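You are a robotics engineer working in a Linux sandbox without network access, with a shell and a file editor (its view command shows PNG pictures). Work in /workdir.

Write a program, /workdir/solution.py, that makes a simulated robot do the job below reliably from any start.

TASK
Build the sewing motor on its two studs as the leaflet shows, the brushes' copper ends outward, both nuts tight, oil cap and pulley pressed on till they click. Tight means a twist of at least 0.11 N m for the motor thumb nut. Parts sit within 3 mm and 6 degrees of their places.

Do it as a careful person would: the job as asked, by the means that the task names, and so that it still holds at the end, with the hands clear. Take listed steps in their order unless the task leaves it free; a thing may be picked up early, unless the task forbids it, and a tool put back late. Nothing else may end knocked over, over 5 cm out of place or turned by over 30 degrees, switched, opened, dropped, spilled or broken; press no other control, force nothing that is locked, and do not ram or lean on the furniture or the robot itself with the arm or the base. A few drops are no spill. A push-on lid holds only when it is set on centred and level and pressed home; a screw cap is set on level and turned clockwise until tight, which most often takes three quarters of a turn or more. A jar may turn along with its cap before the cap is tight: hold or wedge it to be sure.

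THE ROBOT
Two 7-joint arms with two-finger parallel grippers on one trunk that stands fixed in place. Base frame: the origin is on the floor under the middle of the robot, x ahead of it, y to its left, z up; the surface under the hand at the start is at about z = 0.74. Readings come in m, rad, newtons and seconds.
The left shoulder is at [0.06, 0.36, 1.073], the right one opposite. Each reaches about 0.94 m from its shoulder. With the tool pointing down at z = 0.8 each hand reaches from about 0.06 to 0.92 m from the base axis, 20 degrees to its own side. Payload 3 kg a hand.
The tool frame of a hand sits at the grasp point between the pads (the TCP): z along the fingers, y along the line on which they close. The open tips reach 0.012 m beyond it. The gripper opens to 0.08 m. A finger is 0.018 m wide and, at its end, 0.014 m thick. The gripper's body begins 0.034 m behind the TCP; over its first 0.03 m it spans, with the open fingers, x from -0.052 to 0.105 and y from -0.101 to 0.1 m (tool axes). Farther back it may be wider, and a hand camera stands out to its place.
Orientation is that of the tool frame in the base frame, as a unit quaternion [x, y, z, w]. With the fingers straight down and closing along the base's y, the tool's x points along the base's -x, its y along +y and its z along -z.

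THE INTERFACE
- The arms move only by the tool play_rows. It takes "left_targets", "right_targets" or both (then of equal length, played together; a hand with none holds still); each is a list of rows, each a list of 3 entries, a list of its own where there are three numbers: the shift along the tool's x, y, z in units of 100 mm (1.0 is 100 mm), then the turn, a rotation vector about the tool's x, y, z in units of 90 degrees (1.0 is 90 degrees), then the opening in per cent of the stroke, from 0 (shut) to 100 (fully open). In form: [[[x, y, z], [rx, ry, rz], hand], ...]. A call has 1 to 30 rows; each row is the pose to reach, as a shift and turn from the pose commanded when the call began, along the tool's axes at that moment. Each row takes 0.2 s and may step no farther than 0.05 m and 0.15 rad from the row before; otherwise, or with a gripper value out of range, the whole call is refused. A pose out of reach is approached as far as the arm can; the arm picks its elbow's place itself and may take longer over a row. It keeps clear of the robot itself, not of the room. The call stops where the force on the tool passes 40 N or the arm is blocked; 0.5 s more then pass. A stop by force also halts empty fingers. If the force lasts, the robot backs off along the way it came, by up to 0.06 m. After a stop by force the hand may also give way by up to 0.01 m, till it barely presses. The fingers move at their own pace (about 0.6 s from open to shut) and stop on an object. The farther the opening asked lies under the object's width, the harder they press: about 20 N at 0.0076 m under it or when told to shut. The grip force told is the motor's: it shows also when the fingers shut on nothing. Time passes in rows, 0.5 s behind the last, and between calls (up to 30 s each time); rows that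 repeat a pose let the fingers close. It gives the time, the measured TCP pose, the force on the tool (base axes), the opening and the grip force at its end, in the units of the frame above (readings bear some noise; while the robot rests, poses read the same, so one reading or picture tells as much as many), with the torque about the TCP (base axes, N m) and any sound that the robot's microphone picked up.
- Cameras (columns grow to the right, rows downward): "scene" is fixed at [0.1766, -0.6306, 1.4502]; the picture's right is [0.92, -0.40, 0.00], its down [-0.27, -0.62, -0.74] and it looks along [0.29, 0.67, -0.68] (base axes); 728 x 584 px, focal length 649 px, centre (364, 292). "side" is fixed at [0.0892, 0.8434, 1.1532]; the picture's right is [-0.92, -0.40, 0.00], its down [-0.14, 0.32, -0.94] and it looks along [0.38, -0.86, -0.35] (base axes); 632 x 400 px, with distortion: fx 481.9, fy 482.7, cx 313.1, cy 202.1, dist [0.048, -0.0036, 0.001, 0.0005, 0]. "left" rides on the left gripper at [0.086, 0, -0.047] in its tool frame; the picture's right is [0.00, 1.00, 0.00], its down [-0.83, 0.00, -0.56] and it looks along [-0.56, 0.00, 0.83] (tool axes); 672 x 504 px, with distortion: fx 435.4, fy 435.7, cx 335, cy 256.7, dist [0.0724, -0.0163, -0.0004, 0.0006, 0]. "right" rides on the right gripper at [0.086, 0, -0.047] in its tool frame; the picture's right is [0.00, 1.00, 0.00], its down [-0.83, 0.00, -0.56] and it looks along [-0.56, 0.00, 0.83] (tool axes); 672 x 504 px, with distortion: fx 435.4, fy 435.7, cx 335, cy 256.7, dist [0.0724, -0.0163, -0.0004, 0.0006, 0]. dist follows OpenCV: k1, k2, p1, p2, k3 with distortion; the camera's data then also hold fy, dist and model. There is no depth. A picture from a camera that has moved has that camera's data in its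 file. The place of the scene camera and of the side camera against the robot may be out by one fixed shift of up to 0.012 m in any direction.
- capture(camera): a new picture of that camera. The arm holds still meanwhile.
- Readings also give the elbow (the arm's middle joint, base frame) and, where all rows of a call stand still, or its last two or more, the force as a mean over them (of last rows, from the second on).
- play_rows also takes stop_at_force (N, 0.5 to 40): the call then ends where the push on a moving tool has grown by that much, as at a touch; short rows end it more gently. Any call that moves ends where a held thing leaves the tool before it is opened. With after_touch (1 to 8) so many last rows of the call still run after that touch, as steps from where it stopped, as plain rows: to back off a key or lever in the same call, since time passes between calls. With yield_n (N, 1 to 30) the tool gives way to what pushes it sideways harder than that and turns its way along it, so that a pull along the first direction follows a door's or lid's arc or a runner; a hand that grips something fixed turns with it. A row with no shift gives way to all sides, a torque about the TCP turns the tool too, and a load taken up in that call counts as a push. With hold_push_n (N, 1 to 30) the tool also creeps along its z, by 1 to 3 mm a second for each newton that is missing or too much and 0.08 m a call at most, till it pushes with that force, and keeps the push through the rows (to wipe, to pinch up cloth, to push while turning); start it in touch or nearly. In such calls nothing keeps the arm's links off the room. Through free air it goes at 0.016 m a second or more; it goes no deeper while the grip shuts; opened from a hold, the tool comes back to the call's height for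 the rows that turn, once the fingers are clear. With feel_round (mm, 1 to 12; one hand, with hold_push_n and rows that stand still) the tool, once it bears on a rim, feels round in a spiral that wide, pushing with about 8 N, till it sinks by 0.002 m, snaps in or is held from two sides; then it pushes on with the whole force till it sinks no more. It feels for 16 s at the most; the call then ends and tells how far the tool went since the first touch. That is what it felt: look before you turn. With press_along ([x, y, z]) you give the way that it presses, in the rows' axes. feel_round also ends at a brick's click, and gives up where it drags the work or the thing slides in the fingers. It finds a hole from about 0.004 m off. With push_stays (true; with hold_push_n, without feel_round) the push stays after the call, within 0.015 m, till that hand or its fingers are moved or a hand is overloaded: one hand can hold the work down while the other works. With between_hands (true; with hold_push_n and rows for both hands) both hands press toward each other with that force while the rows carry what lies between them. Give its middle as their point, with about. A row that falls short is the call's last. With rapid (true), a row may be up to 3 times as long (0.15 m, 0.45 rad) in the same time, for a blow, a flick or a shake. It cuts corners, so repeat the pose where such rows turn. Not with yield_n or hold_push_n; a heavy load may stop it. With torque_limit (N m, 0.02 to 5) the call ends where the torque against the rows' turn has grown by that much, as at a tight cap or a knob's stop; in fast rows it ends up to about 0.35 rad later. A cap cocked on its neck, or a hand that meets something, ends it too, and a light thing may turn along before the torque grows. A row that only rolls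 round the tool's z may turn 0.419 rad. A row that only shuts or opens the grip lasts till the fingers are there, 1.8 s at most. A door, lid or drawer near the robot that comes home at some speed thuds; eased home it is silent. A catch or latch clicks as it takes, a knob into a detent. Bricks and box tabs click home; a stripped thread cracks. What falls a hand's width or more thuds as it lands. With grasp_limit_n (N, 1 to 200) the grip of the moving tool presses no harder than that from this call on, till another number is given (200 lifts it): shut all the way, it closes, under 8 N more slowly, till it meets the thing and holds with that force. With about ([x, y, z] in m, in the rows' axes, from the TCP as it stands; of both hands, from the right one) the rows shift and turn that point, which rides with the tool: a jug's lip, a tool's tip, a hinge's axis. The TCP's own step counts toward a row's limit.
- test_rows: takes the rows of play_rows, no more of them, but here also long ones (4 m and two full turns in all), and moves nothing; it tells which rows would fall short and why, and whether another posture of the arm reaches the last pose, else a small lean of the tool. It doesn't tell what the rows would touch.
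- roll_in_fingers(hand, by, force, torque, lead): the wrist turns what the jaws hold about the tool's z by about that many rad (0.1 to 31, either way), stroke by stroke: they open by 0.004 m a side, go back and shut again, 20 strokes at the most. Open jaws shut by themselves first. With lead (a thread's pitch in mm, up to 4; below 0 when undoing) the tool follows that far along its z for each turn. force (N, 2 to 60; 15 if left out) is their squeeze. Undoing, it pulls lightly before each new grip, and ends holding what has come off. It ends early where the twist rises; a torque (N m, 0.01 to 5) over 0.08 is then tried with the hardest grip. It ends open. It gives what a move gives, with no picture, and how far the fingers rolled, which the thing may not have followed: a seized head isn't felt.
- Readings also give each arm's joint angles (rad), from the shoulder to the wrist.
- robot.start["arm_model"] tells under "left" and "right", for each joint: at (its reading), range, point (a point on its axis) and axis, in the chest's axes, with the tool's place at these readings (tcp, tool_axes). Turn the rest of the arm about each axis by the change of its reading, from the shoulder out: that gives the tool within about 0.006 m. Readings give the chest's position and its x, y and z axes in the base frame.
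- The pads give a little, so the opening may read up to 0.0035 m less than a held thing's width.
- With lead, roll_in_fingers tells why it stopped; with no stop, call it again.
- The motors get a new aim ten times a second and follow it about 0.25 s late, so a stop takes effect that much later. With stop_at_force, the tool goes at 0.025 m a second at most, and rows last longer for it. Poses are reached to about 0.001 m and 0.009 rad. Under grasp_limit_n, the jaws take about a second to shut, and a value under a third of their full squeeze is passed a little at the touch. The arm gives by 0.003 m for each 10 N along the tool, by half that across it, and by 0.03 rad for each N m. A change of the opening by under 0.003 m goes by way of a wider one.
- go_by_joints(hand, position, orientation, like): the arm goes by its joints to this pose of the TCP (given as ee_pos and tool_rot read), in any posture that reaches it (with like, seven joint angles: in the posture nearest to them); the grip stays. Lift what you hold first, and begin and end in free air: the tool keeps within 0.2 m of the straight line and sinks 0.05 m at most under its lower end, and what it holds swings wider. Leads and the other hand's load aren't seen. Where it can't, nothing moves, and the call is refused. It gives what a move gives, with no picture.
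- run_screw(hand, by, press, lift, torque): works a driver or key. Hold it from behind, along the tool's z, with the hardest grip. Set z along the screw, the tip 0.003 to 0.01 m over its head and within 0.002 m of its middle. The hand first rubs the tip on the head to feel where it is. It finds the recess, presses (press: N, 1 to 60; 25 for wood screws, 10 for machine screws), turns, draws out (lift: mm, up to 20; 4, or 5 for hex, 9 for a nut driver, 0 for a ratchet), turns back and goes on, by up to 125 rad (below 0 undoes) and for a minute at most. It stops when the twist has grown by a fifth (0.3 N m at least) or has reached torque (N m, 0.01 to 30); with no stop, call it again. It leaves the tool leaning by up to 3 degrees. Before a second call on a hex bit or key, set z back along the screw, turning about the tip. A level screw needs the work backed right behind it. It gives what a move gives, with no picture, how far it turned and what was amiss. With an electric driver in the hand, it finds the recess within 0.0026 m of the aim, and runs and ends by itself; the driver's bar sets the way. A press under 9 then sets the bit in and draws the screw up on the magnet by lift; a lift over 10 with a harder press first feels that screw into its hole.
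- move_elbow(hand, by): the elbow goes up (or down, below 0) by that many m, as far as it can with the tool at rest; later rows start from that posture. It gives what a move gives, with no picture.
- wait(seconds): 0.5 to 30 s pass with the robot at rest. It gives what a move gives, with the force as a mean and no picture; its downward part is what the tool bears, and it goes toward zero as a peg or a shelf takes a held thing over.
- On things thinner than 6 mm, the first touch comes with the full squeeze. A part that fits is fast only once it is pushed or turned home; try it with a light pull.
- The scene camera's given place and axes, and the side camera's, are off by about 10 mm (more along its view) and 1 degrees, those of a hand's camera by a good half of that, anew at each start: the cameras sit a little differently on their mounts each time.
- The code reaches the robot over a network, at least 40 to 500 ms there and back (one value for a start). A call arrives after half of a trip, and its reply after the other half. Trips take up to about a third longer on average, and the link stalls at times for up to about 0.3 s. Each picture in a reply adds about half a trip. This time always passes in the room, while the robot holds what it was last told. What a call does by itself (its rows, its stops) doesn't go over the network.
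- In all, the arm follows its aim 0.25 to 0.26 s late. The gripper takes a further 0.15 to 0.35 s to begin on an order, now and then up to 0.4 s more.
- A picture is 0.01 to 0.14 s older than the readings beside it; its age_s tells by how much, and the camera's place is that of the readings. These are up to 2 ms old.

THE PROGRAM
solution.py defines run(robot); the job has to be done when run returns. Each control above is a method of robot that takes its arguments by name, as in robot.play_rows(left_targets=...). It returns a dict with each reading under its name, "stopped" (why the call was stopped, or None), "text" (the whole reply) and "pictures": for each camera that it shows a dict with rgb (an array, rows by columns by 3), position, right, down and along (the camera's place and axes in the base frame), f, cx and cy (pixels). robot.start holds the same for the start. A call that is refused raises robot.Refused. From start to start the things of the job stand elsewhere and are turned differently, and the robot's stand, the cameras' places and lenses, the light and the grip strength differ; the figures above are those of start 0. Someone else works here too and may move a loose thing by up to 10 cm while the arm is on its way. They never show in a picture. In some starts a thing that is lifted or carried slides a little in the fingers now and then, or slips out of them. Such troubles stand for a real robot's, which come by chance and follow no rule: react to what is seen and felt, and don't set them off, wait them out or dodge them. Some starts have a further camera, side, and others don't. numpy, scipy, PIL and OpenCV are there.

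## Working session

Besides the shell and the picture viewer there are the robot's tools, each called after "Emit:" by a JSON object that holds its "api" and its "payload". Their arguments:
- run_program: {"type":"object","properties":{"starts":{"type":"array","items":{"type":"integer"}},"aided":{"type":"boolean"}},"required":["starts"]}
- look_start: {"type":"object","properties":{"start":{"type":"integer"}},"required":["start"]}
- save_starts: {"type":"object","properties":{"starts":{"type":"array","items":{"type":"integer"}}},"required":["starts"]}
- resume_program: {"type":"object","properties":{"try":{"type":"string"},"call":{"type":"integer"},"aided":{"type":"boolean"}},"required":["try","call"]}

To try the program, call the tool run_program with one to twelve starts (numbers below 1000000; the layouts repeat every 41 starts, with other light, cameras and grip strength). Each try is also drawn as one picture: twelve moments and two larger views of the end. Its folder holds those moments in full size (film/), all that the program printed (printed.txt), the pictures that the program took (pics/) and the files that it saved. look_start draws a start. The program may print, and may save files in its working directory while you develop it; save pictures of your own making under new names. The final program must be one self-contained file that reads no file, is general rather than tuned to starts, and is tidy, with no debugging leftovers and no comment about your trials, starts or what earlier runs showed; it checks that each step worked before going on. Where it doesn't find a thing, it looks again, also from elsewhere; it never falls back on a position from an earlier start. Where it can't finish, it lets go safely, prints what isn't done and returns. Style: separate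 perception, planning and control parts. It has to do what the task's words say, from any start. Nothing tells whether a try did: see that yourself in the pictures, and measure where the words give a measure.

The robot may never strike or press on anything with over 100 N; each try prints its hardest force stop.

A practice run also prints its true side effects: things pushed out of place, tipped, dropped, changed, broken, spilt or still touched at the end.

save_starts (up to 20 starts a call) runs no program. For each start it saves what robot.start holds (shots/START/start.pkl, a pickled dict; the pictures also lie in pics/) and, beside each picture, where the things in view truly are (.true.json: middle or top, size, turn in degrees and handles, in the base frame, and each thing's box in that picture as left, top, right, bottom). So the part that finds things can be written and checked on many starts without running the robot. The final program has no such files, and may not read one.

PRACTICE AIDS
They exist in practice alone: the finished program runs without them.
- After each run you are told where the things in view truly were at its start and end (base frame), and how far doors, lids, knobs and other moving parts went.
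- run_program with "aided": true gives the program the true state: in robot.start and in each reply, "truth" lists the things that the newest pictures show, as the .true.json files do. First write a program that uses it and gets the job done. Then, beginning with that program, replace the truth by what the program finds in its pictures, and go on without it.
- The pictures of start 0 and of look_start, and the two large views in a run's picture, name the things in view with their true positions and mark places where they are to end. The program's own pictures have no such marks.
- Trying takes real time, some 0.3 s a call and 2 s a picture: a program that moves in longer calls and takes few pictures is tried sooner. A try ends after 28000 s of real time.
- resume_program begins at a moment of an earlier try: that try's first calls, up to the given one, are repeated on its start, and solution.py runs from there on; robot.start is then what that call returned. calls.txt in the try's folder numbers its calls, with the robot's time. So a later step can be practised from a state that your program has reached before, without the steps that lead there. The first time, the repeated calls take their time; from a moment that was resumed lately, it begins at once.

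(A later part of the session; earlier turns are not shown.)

```bash
cd /workdir && cat src/a_head.py src/b_geom.py src/c_kit.py
```

```text
"""Builds the sewing motor on its two studs, in the order of the leaflet.

Sections: geometry (frames and part shapes), perception (pictures, finding and measuring parts),
planning (reach and clearance), control (arm moves) and the job itself.
Lengths are in metres; the part drawings are in millimetres.
"""
import copy
import functools
import heapq
import itertools

import cv2
import numpy as np
from scipy import ndimage, optimize
from scipy.spatial.transform import Rotation

MM = 0.001
DEG = np.pi / 180
TABLE_Z = 0.740
BOARD_Z = 0.752
X, Y, Z = np.eye(3)


class Trouble(Exception):
    """A step went wrong in a way that a new attempt may cure; round place, things may no longer lie as they did."""

    def __init__(self, text, place=None):
        super().__init__(text)
        self.place = place


class Slipped(Trouble):
    """A held part has left the fingers."""


# ======================================================================================
# Geometry: frames
# ======================================================================================

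def unit(v):
    v = np.asarray(v, float)
    return v / np.maximum(np.linalg.norm(v, axis=-1, keepdims=True), 1e-12)


def turn(vector):
    return Rotation.from_rotvec(vector).as_matrix()


def turn_vector(R):
    return Rotation.from_matrix(R).as_rotvec()


def frame(p=(0, 0, 0), R=None):
    T = np.eye(4)
    T[:3, 3] = p
    if R is not None:
        T[:3, :3] = R
    return T


def upright(p, yaw=0.0):
    return frame(p, turn(Z * yaw))


def inverse(T):
    return frame(-T[:3, :3].T @ T[:3, 3], T[:3, :3].T)


def apply(T, points):
    return np.asarray(points) @ T[:3, :3].T + T[:3, 3]


def shifted(T, by):
    return frame(T[:3, 3] + by, T[:3, :3])


def nudged(T, step):
    """T after a shift step[:3] and a turn step[3:] about its own origin, both in the outer axes."""
    return frame(T[:3, 3] + step[:3], turn(step[3:]) @ T[:3, :3])


def gap_between(A, B):
    """Distance and angle between two frames."""
    return (np.linalg.norm(A[:3, 3] - B[:3, 3]), np.linalg.norm(turn_vector(A[:3, :3].T @ B[:3, :3])))


def yaw_of(T):
    return np.arctan2(T[1, 0], T[0, 0])


def tilt_of(T):
    return np.arccos(np.clip(T[2, 2], -1, 1))


def wrap(angle, period=2 * np.pi):
    return (angle + period / 2) % period - period / 2


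def swing(a, b):
    """The smallest turn that takes direction a to direction b."""
    a, b = unit(a), unit(b)
    axis = np.cross(a, b)
    if np.linalg.norm(axis) < 1e-9 and a @ b < 0:
        return turn(np.pi * unit(np.cross(a, X if abs(a[0]) < 0.9 else Y)))
    return turn(unit(axis) * np.arctan2(np.linalg.norm(axis), a @ b))


def in_polygon(polygon, x, y):
    inside = np.zeros(np.shape(x), bool)
    for (x0, y0), (x1, y1) in zip(polygon, np.roll(polygon, -1, axis=0)):
        if y0 != y1:
            inside ^= ((y0 > y) != (y1 > y)) & (x < x0 + (y - y0) * (x1 - x0) / (y1 - y0))
    return inside


# ======================================================================================
# Geometry: solids, drawn in millimetres
# ======================================================================================

def line_edge(a, b, pitch=1.5):
    """Points along a straight edge, each with its direction (n x 6)."""
    a, b = np.array(a, float), np.array(b, float)
    n = max(2, int(np.linalg.norm(b - a) / pitch))
    return np.c_[a + np.outer((np.arange(n) + 0.5) / n, b - a), np.tile(unit(b - a), (n, 1))]


def ring_edge(radius, z, at=(0, 0), pitch=1.5):
    n = max(20, int(2 * np.pi * radius / pitch))
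    a = (np.arange(n) + 0.5) * 2 * np.pi / n
    return np.c_[at[0] + radius * np.cos(a), at[1] + radius * np.sin(a), np.full(n, z), -np.sin(a), np.cos(a), 0 * a]


def limb_edges(a, b, at, eye):
    """The two outlines, seen from eye, of the cone between the profile points a and b (radius, z)."""
    (r0, z0), (r1, z1) = a, b
    if abs(z1 - z0) < 2:
        return []
    d = eye[:2] - at
    cosine = (r0 + (r1 - r0) * (eye[2] - z0) / (z1 - z0)) / max(np.linalg.norm(d), 1e-9)
    if abs(cosine) >= 1:
        return []
    angles = np.arctan2(d[1], d[0]) + np.arccos(cosine) * np.array([1, -1])
    return [line_edge([at[0] + r0 * np.cos(t), at[1] + r0 * np.sin(t), z0],
                      [at[0] + r1 * np.cos(t), at[1] + r1 * np.sin(t), z1]) for t in angles]


class Lathe:
    """A closed profile of (radius, z) points turned about a vertical axis; a third entry marks a smooth corner."""

    plain = False

    def __init__(self, profile, at=(0, 0)):
        self.profile = np.array([p[:2] for p in profile], float)
        self.at = np.array(at, float)
        self.rings = [ring_edge(p[0], p[1], at) for p in profile if len(p) == 2 and p[0] > 0]

    def edges(self, eye):
        out = list(self.rings)
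        for a, b in zip(self.profile, self.profile[1:]):
            if b[1] > a[1] and max(a[0], b[0]) > 0:
                out += limb_edges(a, b, self.at, eye)
        return out

    def inside(self, P):
        return in_polygon(self.profile, np.hypot(P[:, 0] - self.at[0], P[:, 1] - self.at[1]), P[:, 2])


class Block:
    """A box, with its corners cut off by a round wall if radius is given, and with bores (x, y, radius, depth).

    A plain one only fills space and shows no edges.
    """

    def __init__(self, x, y, z, radius=None, bores=(), plain=False):
        self.x, self.y, self.z, self.radius, self.bores, self.plain = x, y, z, radius, bores, plain
        edges = []
        for h in z:
            edges += [line_edge([x[0], v, h], [x[1], v, h]) for v in y]
            edges += [line_edge([u, y[0], h], [u, y[1], h]) for u in x]
        corners = list(itertools.product(x, y))
        if radius:
            edges += [ring_edge(radius, h) for h in z]
            corners += [(s * np.sqrt(radius ** 2 - v * v), v) for v in y for s in (1, -1) if abs(v) < radius]
            corners += [(u, s * np.sqrt(radius ** 2 - u * u)) for u in x for s in (1, -1) if abs(u) < radius]
        edges += [line_edge([u, v, z[0]], [u, v, z[1]]) for u, v in corners]
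        for u, v, r, depth in bores:
            edges += [ring_edge(r, z[1], (u, v)), ring_edge(r, z[1] - depth, (u, v))]
        self.fixed = self.within_outline(np.vstack(edges))

    def within_outline(self, E):
        return E[self.in_outline(E, 0.01)]

    def in_outline(self, P, margin=0.0):
        ok = np.ones(len(P), bool)
        for k, (low, high) in enumerate((self.x, self.y, self.z)):
            ok &= (P[:, k] > low - margin) & (P[:, k] < high + margin)
        if self.radius:
            ok &= np.hypot(P[:, 0], P[:, 1]) < self.radius + margin
        return ok

    def edges(self, eye):
        limbs = limb_edges((self.radius, self.z[0]), (self.radius, self.z[1]), np.zeros(2), eye) if self.radius else []
        return [self.fixed] + [self.within_outline(E) for E in limbs]

    def inside(self, P):
        ok = self.in_outline(P)
        for u, v, r, depth in self.bores:
            ok &= (np.hypot(P[:, 0] - u, P[:, 1] - v) > r) | (P[:, 2] < self.z[1] - depth)
        return ok


class Prism:
    """A closed profile of (y, z) points drawn out from -half to half along x."""

    plain = False

    def __init__(self, profile, half):
        self.profile, self.half = np.array(profile, float), half
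        self.fixed = [line_edge([-half, *a], [half, *a]) for a in profile]
        self.fixed += [line_edge([x, *a], [x, *b]) for a, b in zip(profile, profile[1:] + profile[:1]) for x in (half, -half)]

    def edges(self, eye):
        return self.fixed

    def inside(self, P):
        return (np.abs(P[:, 0]) < self.half) & in_polygon(self.profile, P[:, 1], P[:, 2])


class Shape:
    """A part: solids in its own frame. It tells which of its edges a camera sees."""

    SIGHT_STEPS = np.r_[0.4, 0.8, np.cumsum(np.linspace(0.6, 3.5, 64)) + 0.8]

    def __init__(self, *solids):
        self.solids = solids
        self.points = np.vstack([E[:, :3] for s in solids for E in s.edges(np.array([0, 0, 1e6]))]) * MM
        self.low, self.high = self.points.min(0), self.points.max(0)
        self.middle = (self.low + self.high) / 2
        self.radius = np.linalg.norm(self.points - self.middle, axis=1).max()
        self.volume = np.prod(self.high - self.low)
        self._sketches = {}

    def skin(self):
        """Points spread over the surface, some 3 mm apart."""
        axes = [np.arange(low + 0.3 * MM, high, 3 * MM) for low, high in zip(self.low, self.high)]
        grid = np.stack(np.meshgrid(*axes, indexing="ij"), -1)
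        solid = self.inside(grid.reshape(-1, 3)).reshape(grid.shape[:3])
        return np.vstack([self.points[::2], grid[solid & ~ndimage.binary_erosion(solid)]])

    def core(self):
        """Some points that lie well within the outline, from whichever side it is seen."""
        points = self.middle + 0.85 * (self.skin - self.middle)
        return points[np.linspace(0, len(points) - 1, 80).astype(int)]

    def inside(self, points):
        near = np.flatnonzero(np.all((points > self.low) & (points < self.high), axis=1))
        out = np.zeros(len(points), bool)
        P = points[near] / MM
        for solid in self.solids:
            out[near] |= solid.inside(P)
        return out

    def hides(self, points, eye):
        """For each point, whether this shape stands between it and the eye (own frame)."""
        ways = unit(eye - points)
        skip = np.maximum(0, np.sum((self.middle - points) * ways, axis=1) - self.radius)
        steps = skip[:, None] + self.SIGHT_STEPS[self.SIGHT_STEPS * MM < 2 * self.radius] * MM
        probes = points[:, None] + steps[..., None] * ways[:, None]
        return self.inside(probes.reshape(-1, 3)).reshape(steps.shape).any(axis=1)

    def seen_edges(self, eye):
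        E = np.vstack([E for solid in self.solids if not solid.plain for E in solid.edges(eye / MM)])
        E[:, :3] *= MM
        return E[~self.hides(E[:, :3], eye)]

    def sketch(self, eye):
        """Some of the edges seen from about where eye is; cheap enough to try many poses."""
        way = np.round(6 * unit(eye - self.middle))
        key = tuple(way)
        if key not in self._sketches:
            edges = self.seen_edges(self.middle + 0.3 * unit(way + 0.01))
            self._sketches[key] = edges[np.linspace(0, len(edges) - 1, min(len(edges), 140)).astype(int)]
        return self._sketches[key]


# ======================================================================================
# The hand, the bench and the parts
# ======================================================================================

FULL_OPENING, FINGER_TIP = 0.08, 0.012
BOARD_HALF = np.array([0.153, 0.399])
BOARD_GREEN = np.array([88, 120, 95])
LEAFLET_HALF, LEAFLET_LEAN, LEAFLET_TOP = 0.2125, 22 * DEG, 1.02
BIN_FRONT, BIN_SIDE, BIN_TOP = 0.075, 0.405, 0.8005
TABLE_FRONT = -0.2
STUD = 26.5
STUD_TOP = BOARD_Z + 0.146
LOWEST_BETWEEN_STUDS = BOARD_Z + 0.0585
STROKE = 100 * DEG
STAND_DEPTH = 12 * MM

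# Each colour is a line between two tints (log red / green, log blue / green), from shade to shine.
PALETTE = {"board": [(-0.33, -0.24), (-0.26, -0.18)], "table": [(0.17, -0.25), (0.27, -0.36)],
           "dark": [(0.02, 0.02), (-0.12, -0.08)], "steel": [(0.02, 0.02), (-0.14, -0.1)],
           "cream": [(0, -0.03), (0.05, -0.16)], "brass": [(0.02, -0.3), (0.5, -1.15)],
           "resin": [(0.15, -0.03), (0.6, -0.28)], "copper": [(0.36, -0.36), (0.65, -0.85)],
           "red": [(0.55, -0.05), (1, -0.1)], "blue": [(-0.14, 0.22), (-0.35, 0.55)]}


def hand_boxes(opening, load=None):
    """The hand and its load (points) as boxes in the tool frame (n x 2 x 3); the first three are a finger, and y counts both ways."""
    if load is not None:
        return np.vstack([hand_boxes(opening), [[load.min(0) * [1, 0, 1], [load[:, 0].max(), np.abs(load[:, 1]).max(), load[:, 2].max()]]]])
    h = opening / 2 / MM
    return MM * np.array([[(-9.5, h, -5), (9.5, h + 14.5, 12.2)],
                          [(-10.5, h, -14), (10.5, h + 20.5, -5)],
                          [(-12, h, -34), (12, h + 26, -14)],
                          [(-23, 0, -90), (23, 104, -32)],
                          [(-55, 0, -85), (-23, 19, -42)],
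                          [(78, 0, -95), (108, 17, -50)],
                          [(60, 0, -95), (114, 17, -60)],
                          [(23, 0, -105), (60, 9, -74)],
                          [(-39, 0, -110), (39, 39, -86)],
                          [(-52, 0, -200), (52, 52, -104)]])


def box_corners(boxes):
    picks = np.array(list(itertools.product((0, 1), repeat=3)))
    corners = np.where(picks, boxes[:, None, 1], boxes[:, None, 0]).reshape(-1, 3)
    return np.vstack([corners, corners * [1, -1, 1]])


def housing(z, x=(-35, 35), bores=(), inset=0.0):
    """A slice of the motor's outline: a disc with two flats."""
    return Block(x, (inset - 26.9, 26.9 - inset), z, 33.9 - inset, bores)


def cheeks(z, gap, hole=None):
    return [housing(z, sorted((s * gap, s * 35)), [(s * STUD, 0, hole, z[1] - z[0])] if hole else []) for s in (1, -1)]


def bores(middle, depth):
    return [(0, 0, middle, depth), (STUD, 0, 3.15, depth), (-STUD, 0, 3.15, depth)]


def tube(outer, inner, height):
    return Lathe([(inner, 0), (outer, 0), (outer, height), (inner, height)])


def brush_holder(s):
    return ([Block(sorted((t * 3.8, t * 5.8)), sorted((s * 9.8, s * 27)), (2.7, 6.7)) for t in (1, -1)]
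            + [Block((-3.8, 3.8), sorted((s * 25.3, s * 27)), (2.7, 6.7)),
               Block((-3.8, 3.8), sorted((s * 9.8, s * 11.2)), (2.7, 5.2))])


def coil(s):
    return [Block(sorted((t * 8, t * 14)), sorted((s * 16, s * 22)), (41.5, 47.5), plain=True) for t in (1, -1)] + [
        Block((-8, 8), sorted((s * 19.5, s * 24.5)), (41.5, 47.5), plain=True)]


UP, DOWN = np.eye(3), turn(Y * np.pi)
ON_X, ON_X_TOO, ON_Y = turn(Y * np.pi / 2), turn(Y * -np.pi / 2), turn(X * -np.pi / 2)


class Kind:
    """A sort of part: its shape and colours, the ways it may lie, and the turn after which it looks the same."""

    def __init__(self, name, solids, colours, rests=(UP,), period=0.0):
        self.name, self.shape, self.colours, self.rests, self.period = name, Shape(*solids), colours, rests, period


BASE = Kind("motor base", [Block((-54.3, 54.3), (-44.3, 44.3), (0.3, 21.6)), housing((21.6, 31.6), bores=[(0, 0, 8.5, 6.1)]),
                           *cheeks((31.6, 41.8), 19.2),
                           *[Lathe([(0, 41.8), (2.4, 41.8), (2.4, 144.8, 0), (1.6, 146), (0, 146)], (x, 0))
                             for x in (STUD, -STUD)]], ["dark", "steel"], period=np.pi)
BUSH = Kind("bearing bush", [Lathe([(3.4, 0), (7.95, 0, 0), (7.95, 0.5), (7.95, 12.9), (7, 14), (4.85, 14), (3.9, 11.8)])],
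            ["brass"], (UP, DOWN, ON_X))
WICK = Kind("oil wick", [tube(14, 8.5, 6.8)], ["cream"])
PLATE = Kind("brush plate", [housing((0, 2.7), bores=[(0, 0, 9.4, 2.7)]), *cheeks((2.7, 15.9), 19.1, 3),
                             *brush_holder(1), *brush_holder(-1)], ["resin", "brass"], (UP, DOWN), np.pi)
BRUSH = Kind("carbon brush", [Block((-2.9, 2.9), (5.2, 7.9), (0, 11.8)),
                              Prism([(5.2, 0), (5.2, 11.8), (-7.8, 11.8), (-7.8, 3.3), (-5.3, 3.3), (-5.3, 0)], 2.9)],
             ["dark", "copper"], (UP, ON_X, ON_X_TOO, DOWN), 2 * np.pi)
COPPER_END = MM * np.array([(x, 6.55, z) for x in (-1.5, 0, 1.5) for z in (-0.1, 11.9)]
                           + [(x, 6.55, z) for x in (-3, 3) for z in (4, 6, 8, 10)])
FIELD = Kind("field stack", [housing((0, 41.5), bores=bores(18.3, 41.5)), *coil(1), *coil(-1)], ["dark", "copper"],
             (UP, ON_Y), np.pi)
ARMATURE = Kind("armature", [Lathe([(0, 0), (1.9, 0), (3.1, 1.5, 0), (3.1, 12), (5.2, 12), (7.8, 18.9), (7.8, 30), (15.4, 34, 0),
                                    (16.9, 38), (16.9, 67), (13.3, 73.2, 0), (5.4, 75), (5.4, 78), (3.1, 78), (3.1, 120.5, 0),
                                    (1.9, 122), (0, 122)])], ["dark", "steel", "copper"], (ON_X,))
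FAN = Kind("fan", [Lathe([(3.4, 0), (19.8, 0, 0), (19.8, 0.9), (6.45, 0.9, 0), (6.45, 8.5), (3.4, 8.5)])], ["cream"], (UP, DOWN))
WASHER = Kind("thrust washer", [tube(7.95, 3.4, 3.5)], ["red"])
SHIELD = Kind("upper shield", [housing((19.2, 24.6), bores=bores(8.7, 5.4), inset=0.3), *cheeks((0, 19.2), 20.8)], ["dark"],
              (UP, DOWN), np.pi)
CAP = Kind("oil cap", [Lathe([(15.4, 0), (16.9, 0), (16.9, 7.5), (16, 10), (4, 10), (4, 8.5), (15.4, 8.5)])], ["steel"], (UP, DOWN))
SLEEVE = Kind("stud sleeve", [tube(5.85, 2.85, 9.9)], ["blue"], (UP, ON_X))
NUT = Kind("thumb nut", [Lathe([(2.75, 0), (5.35, 0), (5.35, 4.9), (8.9, 4.9), (8.9, 12.8), (7.9, 13.9), (2.75, 13.9)])],
           ["brass"], (UP, DOWN, ON_X))
PULLEY = Kind("pulley", [Lathe([(0, 11, 0), (3.2, 11, 0), (3.2, 1.2), (4.3, 0), (10.95, 0), (10.95, 2), (6.85, 5), (6.85, 7.1, 0),
                                (10.95, 10), (10.95, 14.2), (9.5, 15.8), (0, 15.8)])], ["steel"], (UP, DOWN, ON_X))
STAND = Kind("armature stand", [Lathe([(3.8, 0), (20, 0), (20, 14), (3.8, 14)])], ["table"])
EMPTY_PEG = Kind("empty peg", [Lathe([(0, 0), (12, 0), (12, 9), (3, 9), (3, 20), (0, 20)])], ["table"])

# What sits on the board's own pegs: where, and how high its underside is (board frame, mm).
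PEGS = [(FAN, (-15, -125, 6)), (WASHER, (-15, -195, 9)), (WICK, (-95, 186, 6)), (WICK, (-95, -186, 6)),
        (SLEEVE, (-95, -250, 4)), (SLEEVE, (-95, -310, 4)), (STAND, (40, 255, 0))]
LOOSE = [FIELD, PLATE, SHIELD, ARMATURE, CAP, PULLEY, NUT, NUT, BUSH, BUSH, BRUSH, BRUSH]


def look_alikes(kind):
    return next((group for group in ([BUSH, NUT], [CAP, PULLEY]) if kind in group), [kind])


class Part:
    """One thing of a kind, with its pose in the base frame."""

    def __init__(self, kind, pose, on_peg=False):
        self.kind, self.shape, self.pose, self.on_peg = kind, kind.shape, pose, on_peg
        self.merit = 0.0

    @property
    def middle(self):
        return apply(self.pose, self.shape.middle)

    @property
    def top(self):
        return apply(self.pose, self.shape.points)[:, 2].max()

    @property
    def footprint(self):
        """How far it reaches from its middle, seen from above."""
        return np.linalg.norm((apply(self.pose, self.shape.points) - self.middle)[:, :2], axis=1).max()


def turned_like(part, pose):
    """A part's pose, turned about its own axis as near to the given one as its symmetry allows."""
    change, period = yaw_of(inverse(part.pose) @ pose), part.kind.period
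    return part.pose @ upright((0, 0, 0), np.round(change / period) * period if period else change)


class Step:
    """One part of the leaflet, with heights in millimetres over the board.

    seat is where its underside belongs, and entry how high that is when it begins to slip over or into something.
    The fingertips hold it tips over its underside, and lead ahead of the tool's middle, which keeps the hand off the studs.
    They press on its top with an opening of straddle, and it has to be lined up within play.
    """

    def __init__(self, name, kind, seat, entry, tips, straddle, yaw=0, lead=0, width=0, play=0.6):
        self.name, self.kind, self.seat, self.entry = name, kind, upright(np.array(seat) * MM, yaw * DEG), BOARD_Z + entry * MM
        self.tips, self.straddle, self.lead, self.width, self.play = np.array([tips, straddle, lead, width, play]) * MM
        self.over_shaft = entry > 148


STEPS = [Step("lower bush", BUSH, (0, 0, 25), 31.6, 9.5, 0, lead=0.7, play=0.2),
         Step("lower wick", WICK, (0, 0, 31.6), 39, 2.3, 18, lead=0.7),
         Step("brush plate", PLATE, (0, 0, 42), 146, 1.2, 20, lead=0.7),
         Step("first brush", BRUSH, (0, 17, 44.8), 48.7, 5.5, 0, lead=0.7, play=0.3),
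         Step("second brush", BRUSH, (0, -17, 44.8), 48.7, 5.5, 0, yaw=180, lead=0.7, play=0.3),
         Step("field stack", FIELD, (0, 0, 58), 146, 22, 38, lead=0.7),
         Step("armature", ARMATURE, (0, 0, 27), 100, 99, 0, width=6.2),
         Step("fan", FAN, (0, 0, 104.8), 149, 0.5, 9),
         Step("thrust washer", WASHER, (0, 0, 113.6), 149, 0.3, 9),
         Step("upper shield", SHIELD, (0, 0, 100), 146, 13, 20),
         Step("upper bush", BUSH, (0, 0, 118.5), 149, 8, 9),
         Step("upper wick", WICK, (0, 0, 125), 132.5, 1.2, 18),
         Step("oil cap", CAP, (0, 0, 125), 149, 2.5, 12),
         Step("first sleeve", SLEEVE, (STUD, 0, 125), 146, 3, 7.5),
         Step("second sleeve", SLEEVE, (-STUD, 0, 125), 146, 3, 7.5),
         Step("first nut", NUT, (STUD, 0, 135), 146, 5, 7.5),
         Step("second nut", NUT, (-STUD, 0, 135), 146, 5, 7.5),
         Step("pulley", PULLEY, (0, 0, 137), 149, 6, 0)]


class Motor:
    """The base and what has been fitted on it."""

    def __init__(self, base):
        self.base, self.parts = base, [base]

    def last(self, kind):
        return [part for part in self.parts if part.kind is kind][-1]

    def seat(self, step):
        return self.base.pose @ step.seat

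    def way_in(self, step):
        """The seat, moved to where the part stands that guides this one in."""
        seat = self.seat(step)
        if step.kind is BRUSH:
            return self.last(PLATE).pose @ frame(Z * (BOARD_Z - self.last(PLATE).pose[2, 3])) @ step.seat
        if step.kind is WICK:
            seat[:2, 3] = self.last(BUSH).middle[:2]
        if step.over_shaft:
            seat[:2, 3] = apply(self.last(ARMATURE).pose, Z * ARMATURE.shape.high[2])[:2]
        return seat

    def is_home(self, part, step):
        return part.pose[2, 3] - self.seat(step)[2, 3] < 2.5 * MM and tilt_of(part.pose) < 8 * DEG

    def move_to(self, pose):
        change = pose @ inverse(self.base.pose)
        for part in self.parts[1:]:
            part.pose = change @ part.pose
        self.base.pose = pose
```

```bash
cd /workdir && cat src/f_kin.py src/g_room.py src/h_route.py
```

```text
# ======================================================================================
# Planning: reach
# ======================================================================================

LEAST_SLACK = 0.06


def grip_axes(heading, lean=0.0):
    """Tool axes with the fingers down and the camera towards heading; a lean raises the camera's side."""
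    return turn(Z * heading) @ turn(Y * -lean) @ np.diag([1.0, -1.0, -1.0])


class Chain:
    """The joints of one arm."""

    def __init__(self, model, chest):
        self.home = np.array(model["at"])
        self.low, self.high = np.array(model["range"]).T
        self.axes = unit(model["axis"])
        self.pivots = np.array(model["point"]) + chest
        self.tool = frame(np.array(model["tcp"]) + chest, np.array(model["tool_axes"]).T)
        self.side = np.sign(self.pivots[0, 1])
        self.cross = np.array([np.cross(np.eye(3), a) for a in self.axes])

    def links(self, Q):
        """For postures Q (n x 7): how each link has moved from the home posture (n x 7 x 4 x 4)."""
        a = (Q - self.home)[..., None, None]
        steps = np.zeros(Q.shape + (4, 4))
        steps[..., :3, :3] = np.eye(3) + np.sin(a) * self.cross + (1 - np.cos(a)) * (self.cross @ self.cross)
        steps[..., :3, 3] = self.pivots - (steps[..., :3, :3] @ self.pivots[..., None])[..., 0]
        steps[..., 3, 3] = 1
        for k in range(1, 7):
            steps[:, k] = steps[:, k - 1] @ steps[:, k]
        return steps

    def tools(self, Q):
        return self.links(Q)[:, 6] @ self.tool

    def solve(self, poses, Q, rounds=25, ease=0.0):
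        """Postures near Q that put the tool at poses, and which of them do; ease steers clear of the limits."""
        Q = np.array(Q, float)
        for k in range(rounds + 1):
            L = self.links(Q)
            T = L[:, 6] @ self.tool
            miss = np.c_[poses[:, :3, 3] - T[:, :3, 3], turn_vector(poses[:, :3, :3] @ T[:, :3, :3].transpose(0, 2, 1))]
            if k == rounds or (not ease and np.abs(miss).max() < 1e-4):
                return Q, np.abs(miss).max(1) < 1e-3
            axes = (L[..., :3, :3] @ self.axes[..., None])[..., 0]
            pivots = (L[..., :3, :3] @ self.pivots[..., None])[..., 0] + L[..., :3, 3]
            J = np.concatenate([np.cross(axes, T[:, None, :3, 3] - pivots), axes], -1)
            pull = np.zeros_like(Q)
            if ease and k < rounds - 4:
                pull = ease * (np.maximum(self.low + 0.6 - Q, 0) - np.maximum(Q - self.high + 0.6, 0))
                pull[:, 2] -= 0.05 * ease * Q[:, 2]
            Jt = J.transpose(0, 2, 1)
            wanted = miss[..., None] - Jt @ pull[..., None]
            step = pull + (J @ np.linalg.solve(Jt @ J + 3e-4 * np.eye(6), wanted))[..., 0]
            step /= np.maximum(1, np.abs(step).max(1, keepdims=True) / 0.45)
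            Q = np.clip(Q + step, self.low, self.high)

    def slack(self, Q):
        """How far the postures stay from the joints' limits and from a straight elbow."""
        return np.minimum(np.minimum(Q - self.low, self.high - Q).min(-1), Q[..., 3] - 0.45)

    def seeds(self, pose):
        """Elbow-up postures from which to look for a pose."""
        way = pose[:3, 3] - 0.2 * pose[:3, 2] - self.pivots[0]
        bearing = -self.side * np.arctan2(way[1], way[0])
        spin = wrap(bearing + self.side * (yaw_of(pose) + np.pi) + 0.8) - 0.8
        spins = [spin] + [s for s in (spin - 2 * np.pi, spin + 2 * np.pi) if self.low[6] - 0.7 < s < self.high[6] + 0.7]
        return np.clip([[bearing - swivel, 0.3, swivel, 2.0, 0, 0.8, s] for s in spins for swivel in (0, 0.9, -0.9)],
                       self.low, self.high)

    def balls(self, Q):
        """Balls that cover the forearm and the wrist: their centres (n x m x 3) and radii."""
        L = self.links(Q)
        elbow, wrist = ((L[:, k, :3, :3] @ self.pivots[k]) + L[:, k, :3, 3] for k in (3, 5))
        across = L[:, 5, :3, :3] @ self.axes[5]
        centres = [elbow, (2 * elbow + wrist) / 3, (elbow + 2 * wrist) / 3, wrist + 0.06 * across, wrist - 0.06 * across,
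                   wrist, (L[:, 6] @ self.tool @ [0, 0, -0.2, 1])[:, :3]]
        return np.stack(centres, 1), np.array([0.09, 0.085, 0.1, 0.07, 0.07, 0.07, 0.07])

    def postures(self, poses, now):
        """For each pose, a posture with room in all joints and near the present one, and its cost (inf: none)."""
        seeds = [self.seeds(T) for T in poses]
        owner = np.repeat(np.arange(len(poses)), [len(s) for s in seeds])
        Q, ok = self.solve(poses[owner], np.vstack(seeds), rounds=18, ease=0.6)
        slack = self.slack(Q)
        cost = 6 * np.maximum(0.4 - slack, 0) + 0.3 * np.abs(Q[:, 2]) + 0.4 * np.abs(Q[:, 4]) + 0.12 * np.abs(Q - now).sum(1)
        cost[~ok | (slack < LEAST_SLACK)] = np.inf
        best = [np.flatnonzero(owner == k)[cost[owner == k].argmin()] for k in range(len(poses))]
        return Q[best], cost[best]

    def follows(self, poses, Q):
        """Postures near Q for poses close by, and which of them have room in all joints."""
        found, ok = self.solve(poses, np.broadcast_to(Q, (len(poses), 7)), rounds=12, ease=0.3)
        return found, ok & (self.slack(found) > LEAST_SLACK)


# ======================================================================================
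# Planning: clearance
# ======================================================================================

def polyline(*corners):
    return np.vstack([np.linspace(a, b, int(np.linalg.norm(np.subtract(a, b)) / 0.002)) for a, b in zip(corners, corners[1:])])


# The upper edges of the board and of the bins at its ends, in the board's frame.
RIMS = np.vstack([polyline(*[(*BOARD_HALF * corner, 0) for corner in [(1, 1), (1, -1), (-1, -1), (-1, 1), (1, 1)]])]
                 + [polyline(*[(BIN_FRONT + x, s * (BIN_SIDE + y), BIN_TOP - BOARD_Z) for x, y in [(0.25, 0), (0.01, 0), (0, 0.01), (0, 0.25)]])
                    for s in (1, -1)])


def box_gap(boxes, points):
    """How far the nearest of the points (tool frame) stays outside the boxes."""
    x, y, z = points[:, 0], np.abs(points[:, 1]), points[:, 2]
    (x0, y0, z0), (x1, y1, z1) = boxes.astype(points.dtype).transpose(1, 2, 0)[..., None]
    out = np.maximum(np.maximum(x0 - x, x - x1), np.maximum(z0 - z, z - z1))
    return np.maximum(out, np.maximum(np.where(y0 > 0, y0, -1) - y, y - y1)).min(initial=np.inf)


class Room:
    """The board, the leaflet behind it, the space left to the bins beside it, and the parts known so far."""

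    def __init__(self):
        self.board = None
        self.leaflet = None
        self.stand = None
        self.parts = []

    def lift(self, part):
        """Takes a part out of the room; the peg that it sat on stays."""
        self.parts.remove(part)
        if part.on_peg and part.kind is not ARMATURE:
            self.parts.append(Part(EMPTY_PEG, frame([*part.pose[:2, 3], BOARD_Z]), on_peg=True))

    def board_gap(self, points):
        """How far points lie outside the board's outline (below 0: within)."""
        return (np.abs(apply(inverse(self.board), points)[..., :2]) - BOARD_HALF).max(-1)

    def may_hold(self, point):
        """Whether a loose part may lie there."""
        return self.board_gap(point) < 0.11 and apply(inverse(self.board), point)[0] > TABLE_FRONT

    def floor(self, points, spread=0.0):
        return np.where(self.board_gap(points) < spread, BOARD_Z, TABLE_Z)

    def edge_hinge(self, point):
        """The axis about which a thing at point tips off the nearest edge of the board."""
        local = apply(inverse(self.board), point)[:2]
        edge = np.argmax(np.abs(local) - BOARD_HALF)
        return np.cross(Z, self.board[:3, edge] * np.sign(local[edge]))

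    def rest_pose(self, shape, R, xy, level=None):
        """The pose of a shape that is turned by R and set down with its middle over xy."""
        place = np.array([*xy[:2], 0])
        place[2] = (level or self.floor(place)) - ((shape.points - shape.middle) @ R[2]).min()
        return frame(place - R @ shape.middle, R)

    def leaflet_gap(self, points):
        """How far points stay from the leaflet; while that isn't measured, it is given all the room it may need."""
        if self.leaflet is None:
            foot, half = self.board @ frame(X * (BOARD_HALF[0] + 0.01)), BOARD_HALF[1]
        else:
            foot, half = self.leaflet, LEAFLET_HALF
        local, z = apply(inverse(foot), points), points[..., 2]
        before = (z - TABLE_Z) * np.sin(LEAFLET_LEAN) - local[..., 0] * np.cos(LEAFLET_LEAN)
        return np.maximum(np.maximum(before, np.abs(local[..., 1]) - half), z - LEAFLET_TOP)

    def headroom(self, points):
        """How far points stay from the fixed things."""
        z = points[..., 2]
        if self.board is None:
            return z - LEAFLET_TOP
        local = apply(inverse(self.board), points)
        beyond = np.abs(local[..., 1]) - BIN_SIDE
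        within = np.minimum(local[..., 0] - BIN_FRONT, beyond)
        bins = np.minimum(np.maximum(-within, z - BIN_TOP - np.clip(within - 0.025, 0, 0.04)), np.maximum(0.16 - beyond, z - BIN_TOP))
        return np.minimum(np.minimum(self.leaflet_gap(points) - 0.006, bins), z - self.floor(points, 1.5 * MM))

    def points(self, near, reach, ignore=()):
        """The surface points of the parts that come within reach of any of the places near."""
        clouds = [apply(p.pose, p.shape.skin) for p in self.parts if p not in ignore
                  and np.linalg.norm(near - p.middle, axis=-1).min() < reach + p.shape.radius]
        return np.vstack(clouds + [np.zeros((0, 3))]).astype(np.float32)

    def fixed_gap(self, poses, boxes):
        """For tool poses (n x 4 x 4): the room between the boxes of the hand and the fixed things."""
        corners = box_corners(boxes) @ poses[:, :3, :3].transpose(0, 2, 1) + poses[:, None, :3, 3]
        gap = self.headroom(corners).min(1)
        for k in np.flatnonzero((corners[..., 2].min(1) < BIN_TOP + 0.02) & (gap > 0)):
            rims = apply(inverse(poses[k]) @ self.board, RIMS)
            gap[k] = min(gap[k], box_gap(boxes, rims[(np.abs(rims).max(1) < 0.21) & (rims[:, 2] < 0.04)]))
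        return gap

    def parts_gap(self, poses, boxes, ignore=()):
        """For tool poses: the room between the boxes of the hand and the parts, up to 0.03."""
        R, p = poses[:, :3, :3].astype(np.float32), poses[:, None, :3, 3].astype(np.float32)
        points = self.points(poses[:, :3, 3] - 0.07 * poses[:, :3, 2], 0.2, ignore)
        lowest = (box_corners(boxes) @ R.transpose(0, 2, 1) + p)[..., 2].min(1)
        return np.array([min(0.03, box_gap(boxes, (points[points[:, 2] > lowest[k] - 0.03] - p[k]) @ R[k])) for k in range(len(poses))])

    def hand_gap(self, poses, opening, load=None, ignore=()):
        """For tool poses: the room round the hand and its load (points in the tool frame)."""
        boxes = hand_boxes(opening, load)
        gap = self.fixed_gap(poses, boxes)
        return np.minimum(gap, self.parts_gap(poses, boxes, ignore)) if gap.min() > -0.002 else gap

    def arm_gap(self, chain, Q, ignore=()):
        """For postures Q: the room round the forearm and the wrist."""
        centres, radii = chain.balls(Q)
        rim = centres[:, :, None] + radii[:, None, None] * unit([-Z, X - Z, X, Y - Z, -Y - Z])
        gap = self.headroom(rim).min((1, 2))
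        tall = self.points(centres.reshape(-1, 3), radii.max() + 0.03, ignore)[::3]
        if len(tall):
            for k in range(len(Q)):
                gap[k] = min(gap[k], (np.linalg.norm(tall[:, None] - centres[k], axis=-1) - radii).min())
        return gap


# ======================================================================================
# Planning: routes and looks
# ======================================================================================

def line_between(A, B, count):
    """Poses evenly spread from A (left out) to B."""
    step = np.r_[B[:3, 3] - A[:3, 3], turn_vector(B[:3, :3] @ A[:3, :3].T)]
    return np.array([nudged(A, step * k / count) for k in range(1, count + 1)])


def nearest_on(path, pose):
    """The pose on a path of poses that is most like the given one."""
    fine = [path[0]] + [between for A, B in zip(path, path[1:]) for between in line_between(A, B, 24)]
    return min(fine, key=lambda other: np.linalg.norm((other - pose)[:3] * [0.05, 0.05, 0.05, 1]))


def dislike(arm, poses):
    """An extra cost for poses like those at which the arm has failed before."""
    return sum((5.0 * (np.linalg.norm((poses - missed)[:, :3] * [0.04, 0.04, 0.04, 1], axis=(1, 2)) < 0.03) for missed in arm.missed),
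               np.zeros(len(poses)))


def swing_is_clear(room, arm, start, end):
    """Whether the arm can go by its joints from one posture to another."""
    Q = start + np.linspace(0, 1, 8 + int(12 * np.abs(end - start).max()))[:, None] * (end - start)
    poses = arm.chain.tools(Q)
    path = poses[:, :3, 3]
    chord = unit(path[-1] - path[0])
    along = np.clip((path - path[0]) @ chord, 0, np.linalg.norm(path[-1] - path[0]))
    if np.linalg.norm(path - path[0] - along[:, None] * chord, axis=1).max() > 0.17 or path[:, 2].min() < min(path[0, 2], path[-1, 2]) - 0.04:
        return False
    lowest = (box_corners(hand_boxes(arm.span, arm.load_points)) @ poses[:, 2, :3].T + path[:, 2]).min(0)
    under_way = np.minimum(*(np.linalg.norm((path - path[k])[:, :2], axis=1) for k in (0, -1))) > 0.02
    if np.any(under_way & (lowest < BOARD_Z + 0.058)):
        return False
    wanted = np.clip(0.004 + 0.04 * np.minimum(np.abs(Q - start).max(1), np.abs(Q - end).max(1)), 0, 0.02)
    return bool(np.all(room.hand_gap(poses, arm.span, arm.load_points) > wanted) and np.all(room.arm_gap(arm.chain, Q) > 0))


def plan_route(room, arm, goal, posture):
    """Legs to the goal: (pose, None) goes straight, (pose, posture) goes by the joints."""
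    def raised(pose, start, level):
        if level <= pose[2, 3] + 0.01:
            return pose, start
        line = line_between(pose, shifted(pose, Z * (level - pose[2, 3])), 4)
        Q, ok = arm.chain.follows(line, start)
        gap = room.hand_gap(line, arm.span, arm.load_points)
        return (line[-1], Q[-1]) if ok.all() and gap.min() > 0.002 else None

    levels = (0, 0.86, 0.93, 0.99, 1.06, 1.13)
    ups = {level: raised(arm.aim, arm.joints, level) for level in levels}
    downs = {level: raised(goal, posture, level) for level in levels}
    pairs = [(ups[a], downs[b]) for a, b in sorted(itertools.product(levels, repeat=2), key=lambda ab: (max(ab), sum(ab)))
             if ups[a] and downs[b] and (a == 0 or ups[a][0] is not arm.aim) and (b == 0 or downs[b][0] is not goal)]

    def legs(up, down, via=()):
        return [(up[0], None)] * (up[0] is not arm.aim) + list(via) + [down] + [(goal, None)] * (down[0] is not goal)

    for up, down in pairs:
        if swing_is_clear(room, arm, up[1], down[1]):
            return legs(up, down)
    for up, down in pairs[::-1][:6]:
        for lift in (0, 0.12, 0.25):
            middle = (up[1] + down[1]) / 2 - lift * np.eye(7)[1]
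            if swing_is_clear(room, arm, up[1], middle) and swing_is_clear(room, arm, middle, down[1]):
                return legs(up, down, [(arm.chain.tools(middle[None])[0], middle)])
    raise Trouble("no clear way for the %s arm" % arm.side)


def pose_that_sees(point, distance, heading, slant):
    """The tool pose whose camera sees point from distance, looking slant away from straight down."""
    R = grip_axes(heading, CAMERA_PITCH - slant)
    return frame(point - R @ (CAMERA_MOUNT[:3, 3] + distance * CAMERA_MOUNT[:3, 2]), R)


def first_clear(room, arm, poses, costs, margin=0.015):
    """The cheapest of the poses that the arm reaches with room to spare: (cost, pose, posture) or None."""
    poses = np.array(poses)
    Q, cost = arm.chain.postures(poses, arm.joints)
    cost = cost + costs + dislike(arm, poses)
    for k in np.argsort(cost)[:np.isfinite(cost).sum()]:
        if room.hand_gap(poses[k:k + 1], arm.span, arm.load_points)[0] > margin and room.arm_gap(arm.chain, Q[k:k + 1])[0] > 0.005:
            return cost[k], poses[k], Q[k]
    return None


def plan_look(room, arm, point, distance, headings, slant=0.0):
    """A look at point, as near to the wish as the arm allows: (cost, pose, posture) or None."""
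    for turns, slants, backs in (((0,), (0,), (0,)), ((0, -25, 25), (0, -15, 15), (0, 0.04)),
                                 ((0, -50, 50, -90, 90, 135, -135, 180), (0, -20, 20, 35), (0, 0.05, 0.12))):
        options = list(itertools.product(headings, turns, slants, backs))
        poses = [pose_that_sees(point, distance + back, heading + t * DEG, slant + s * DEG) for heading, t, s, back in options]
        found = first_clear(room, arm, poses, [abs(t) / 25 + abs(s) / 12 + back / 0.04 for _, t, s, back in options])
        if found:
            return found
    return None
```

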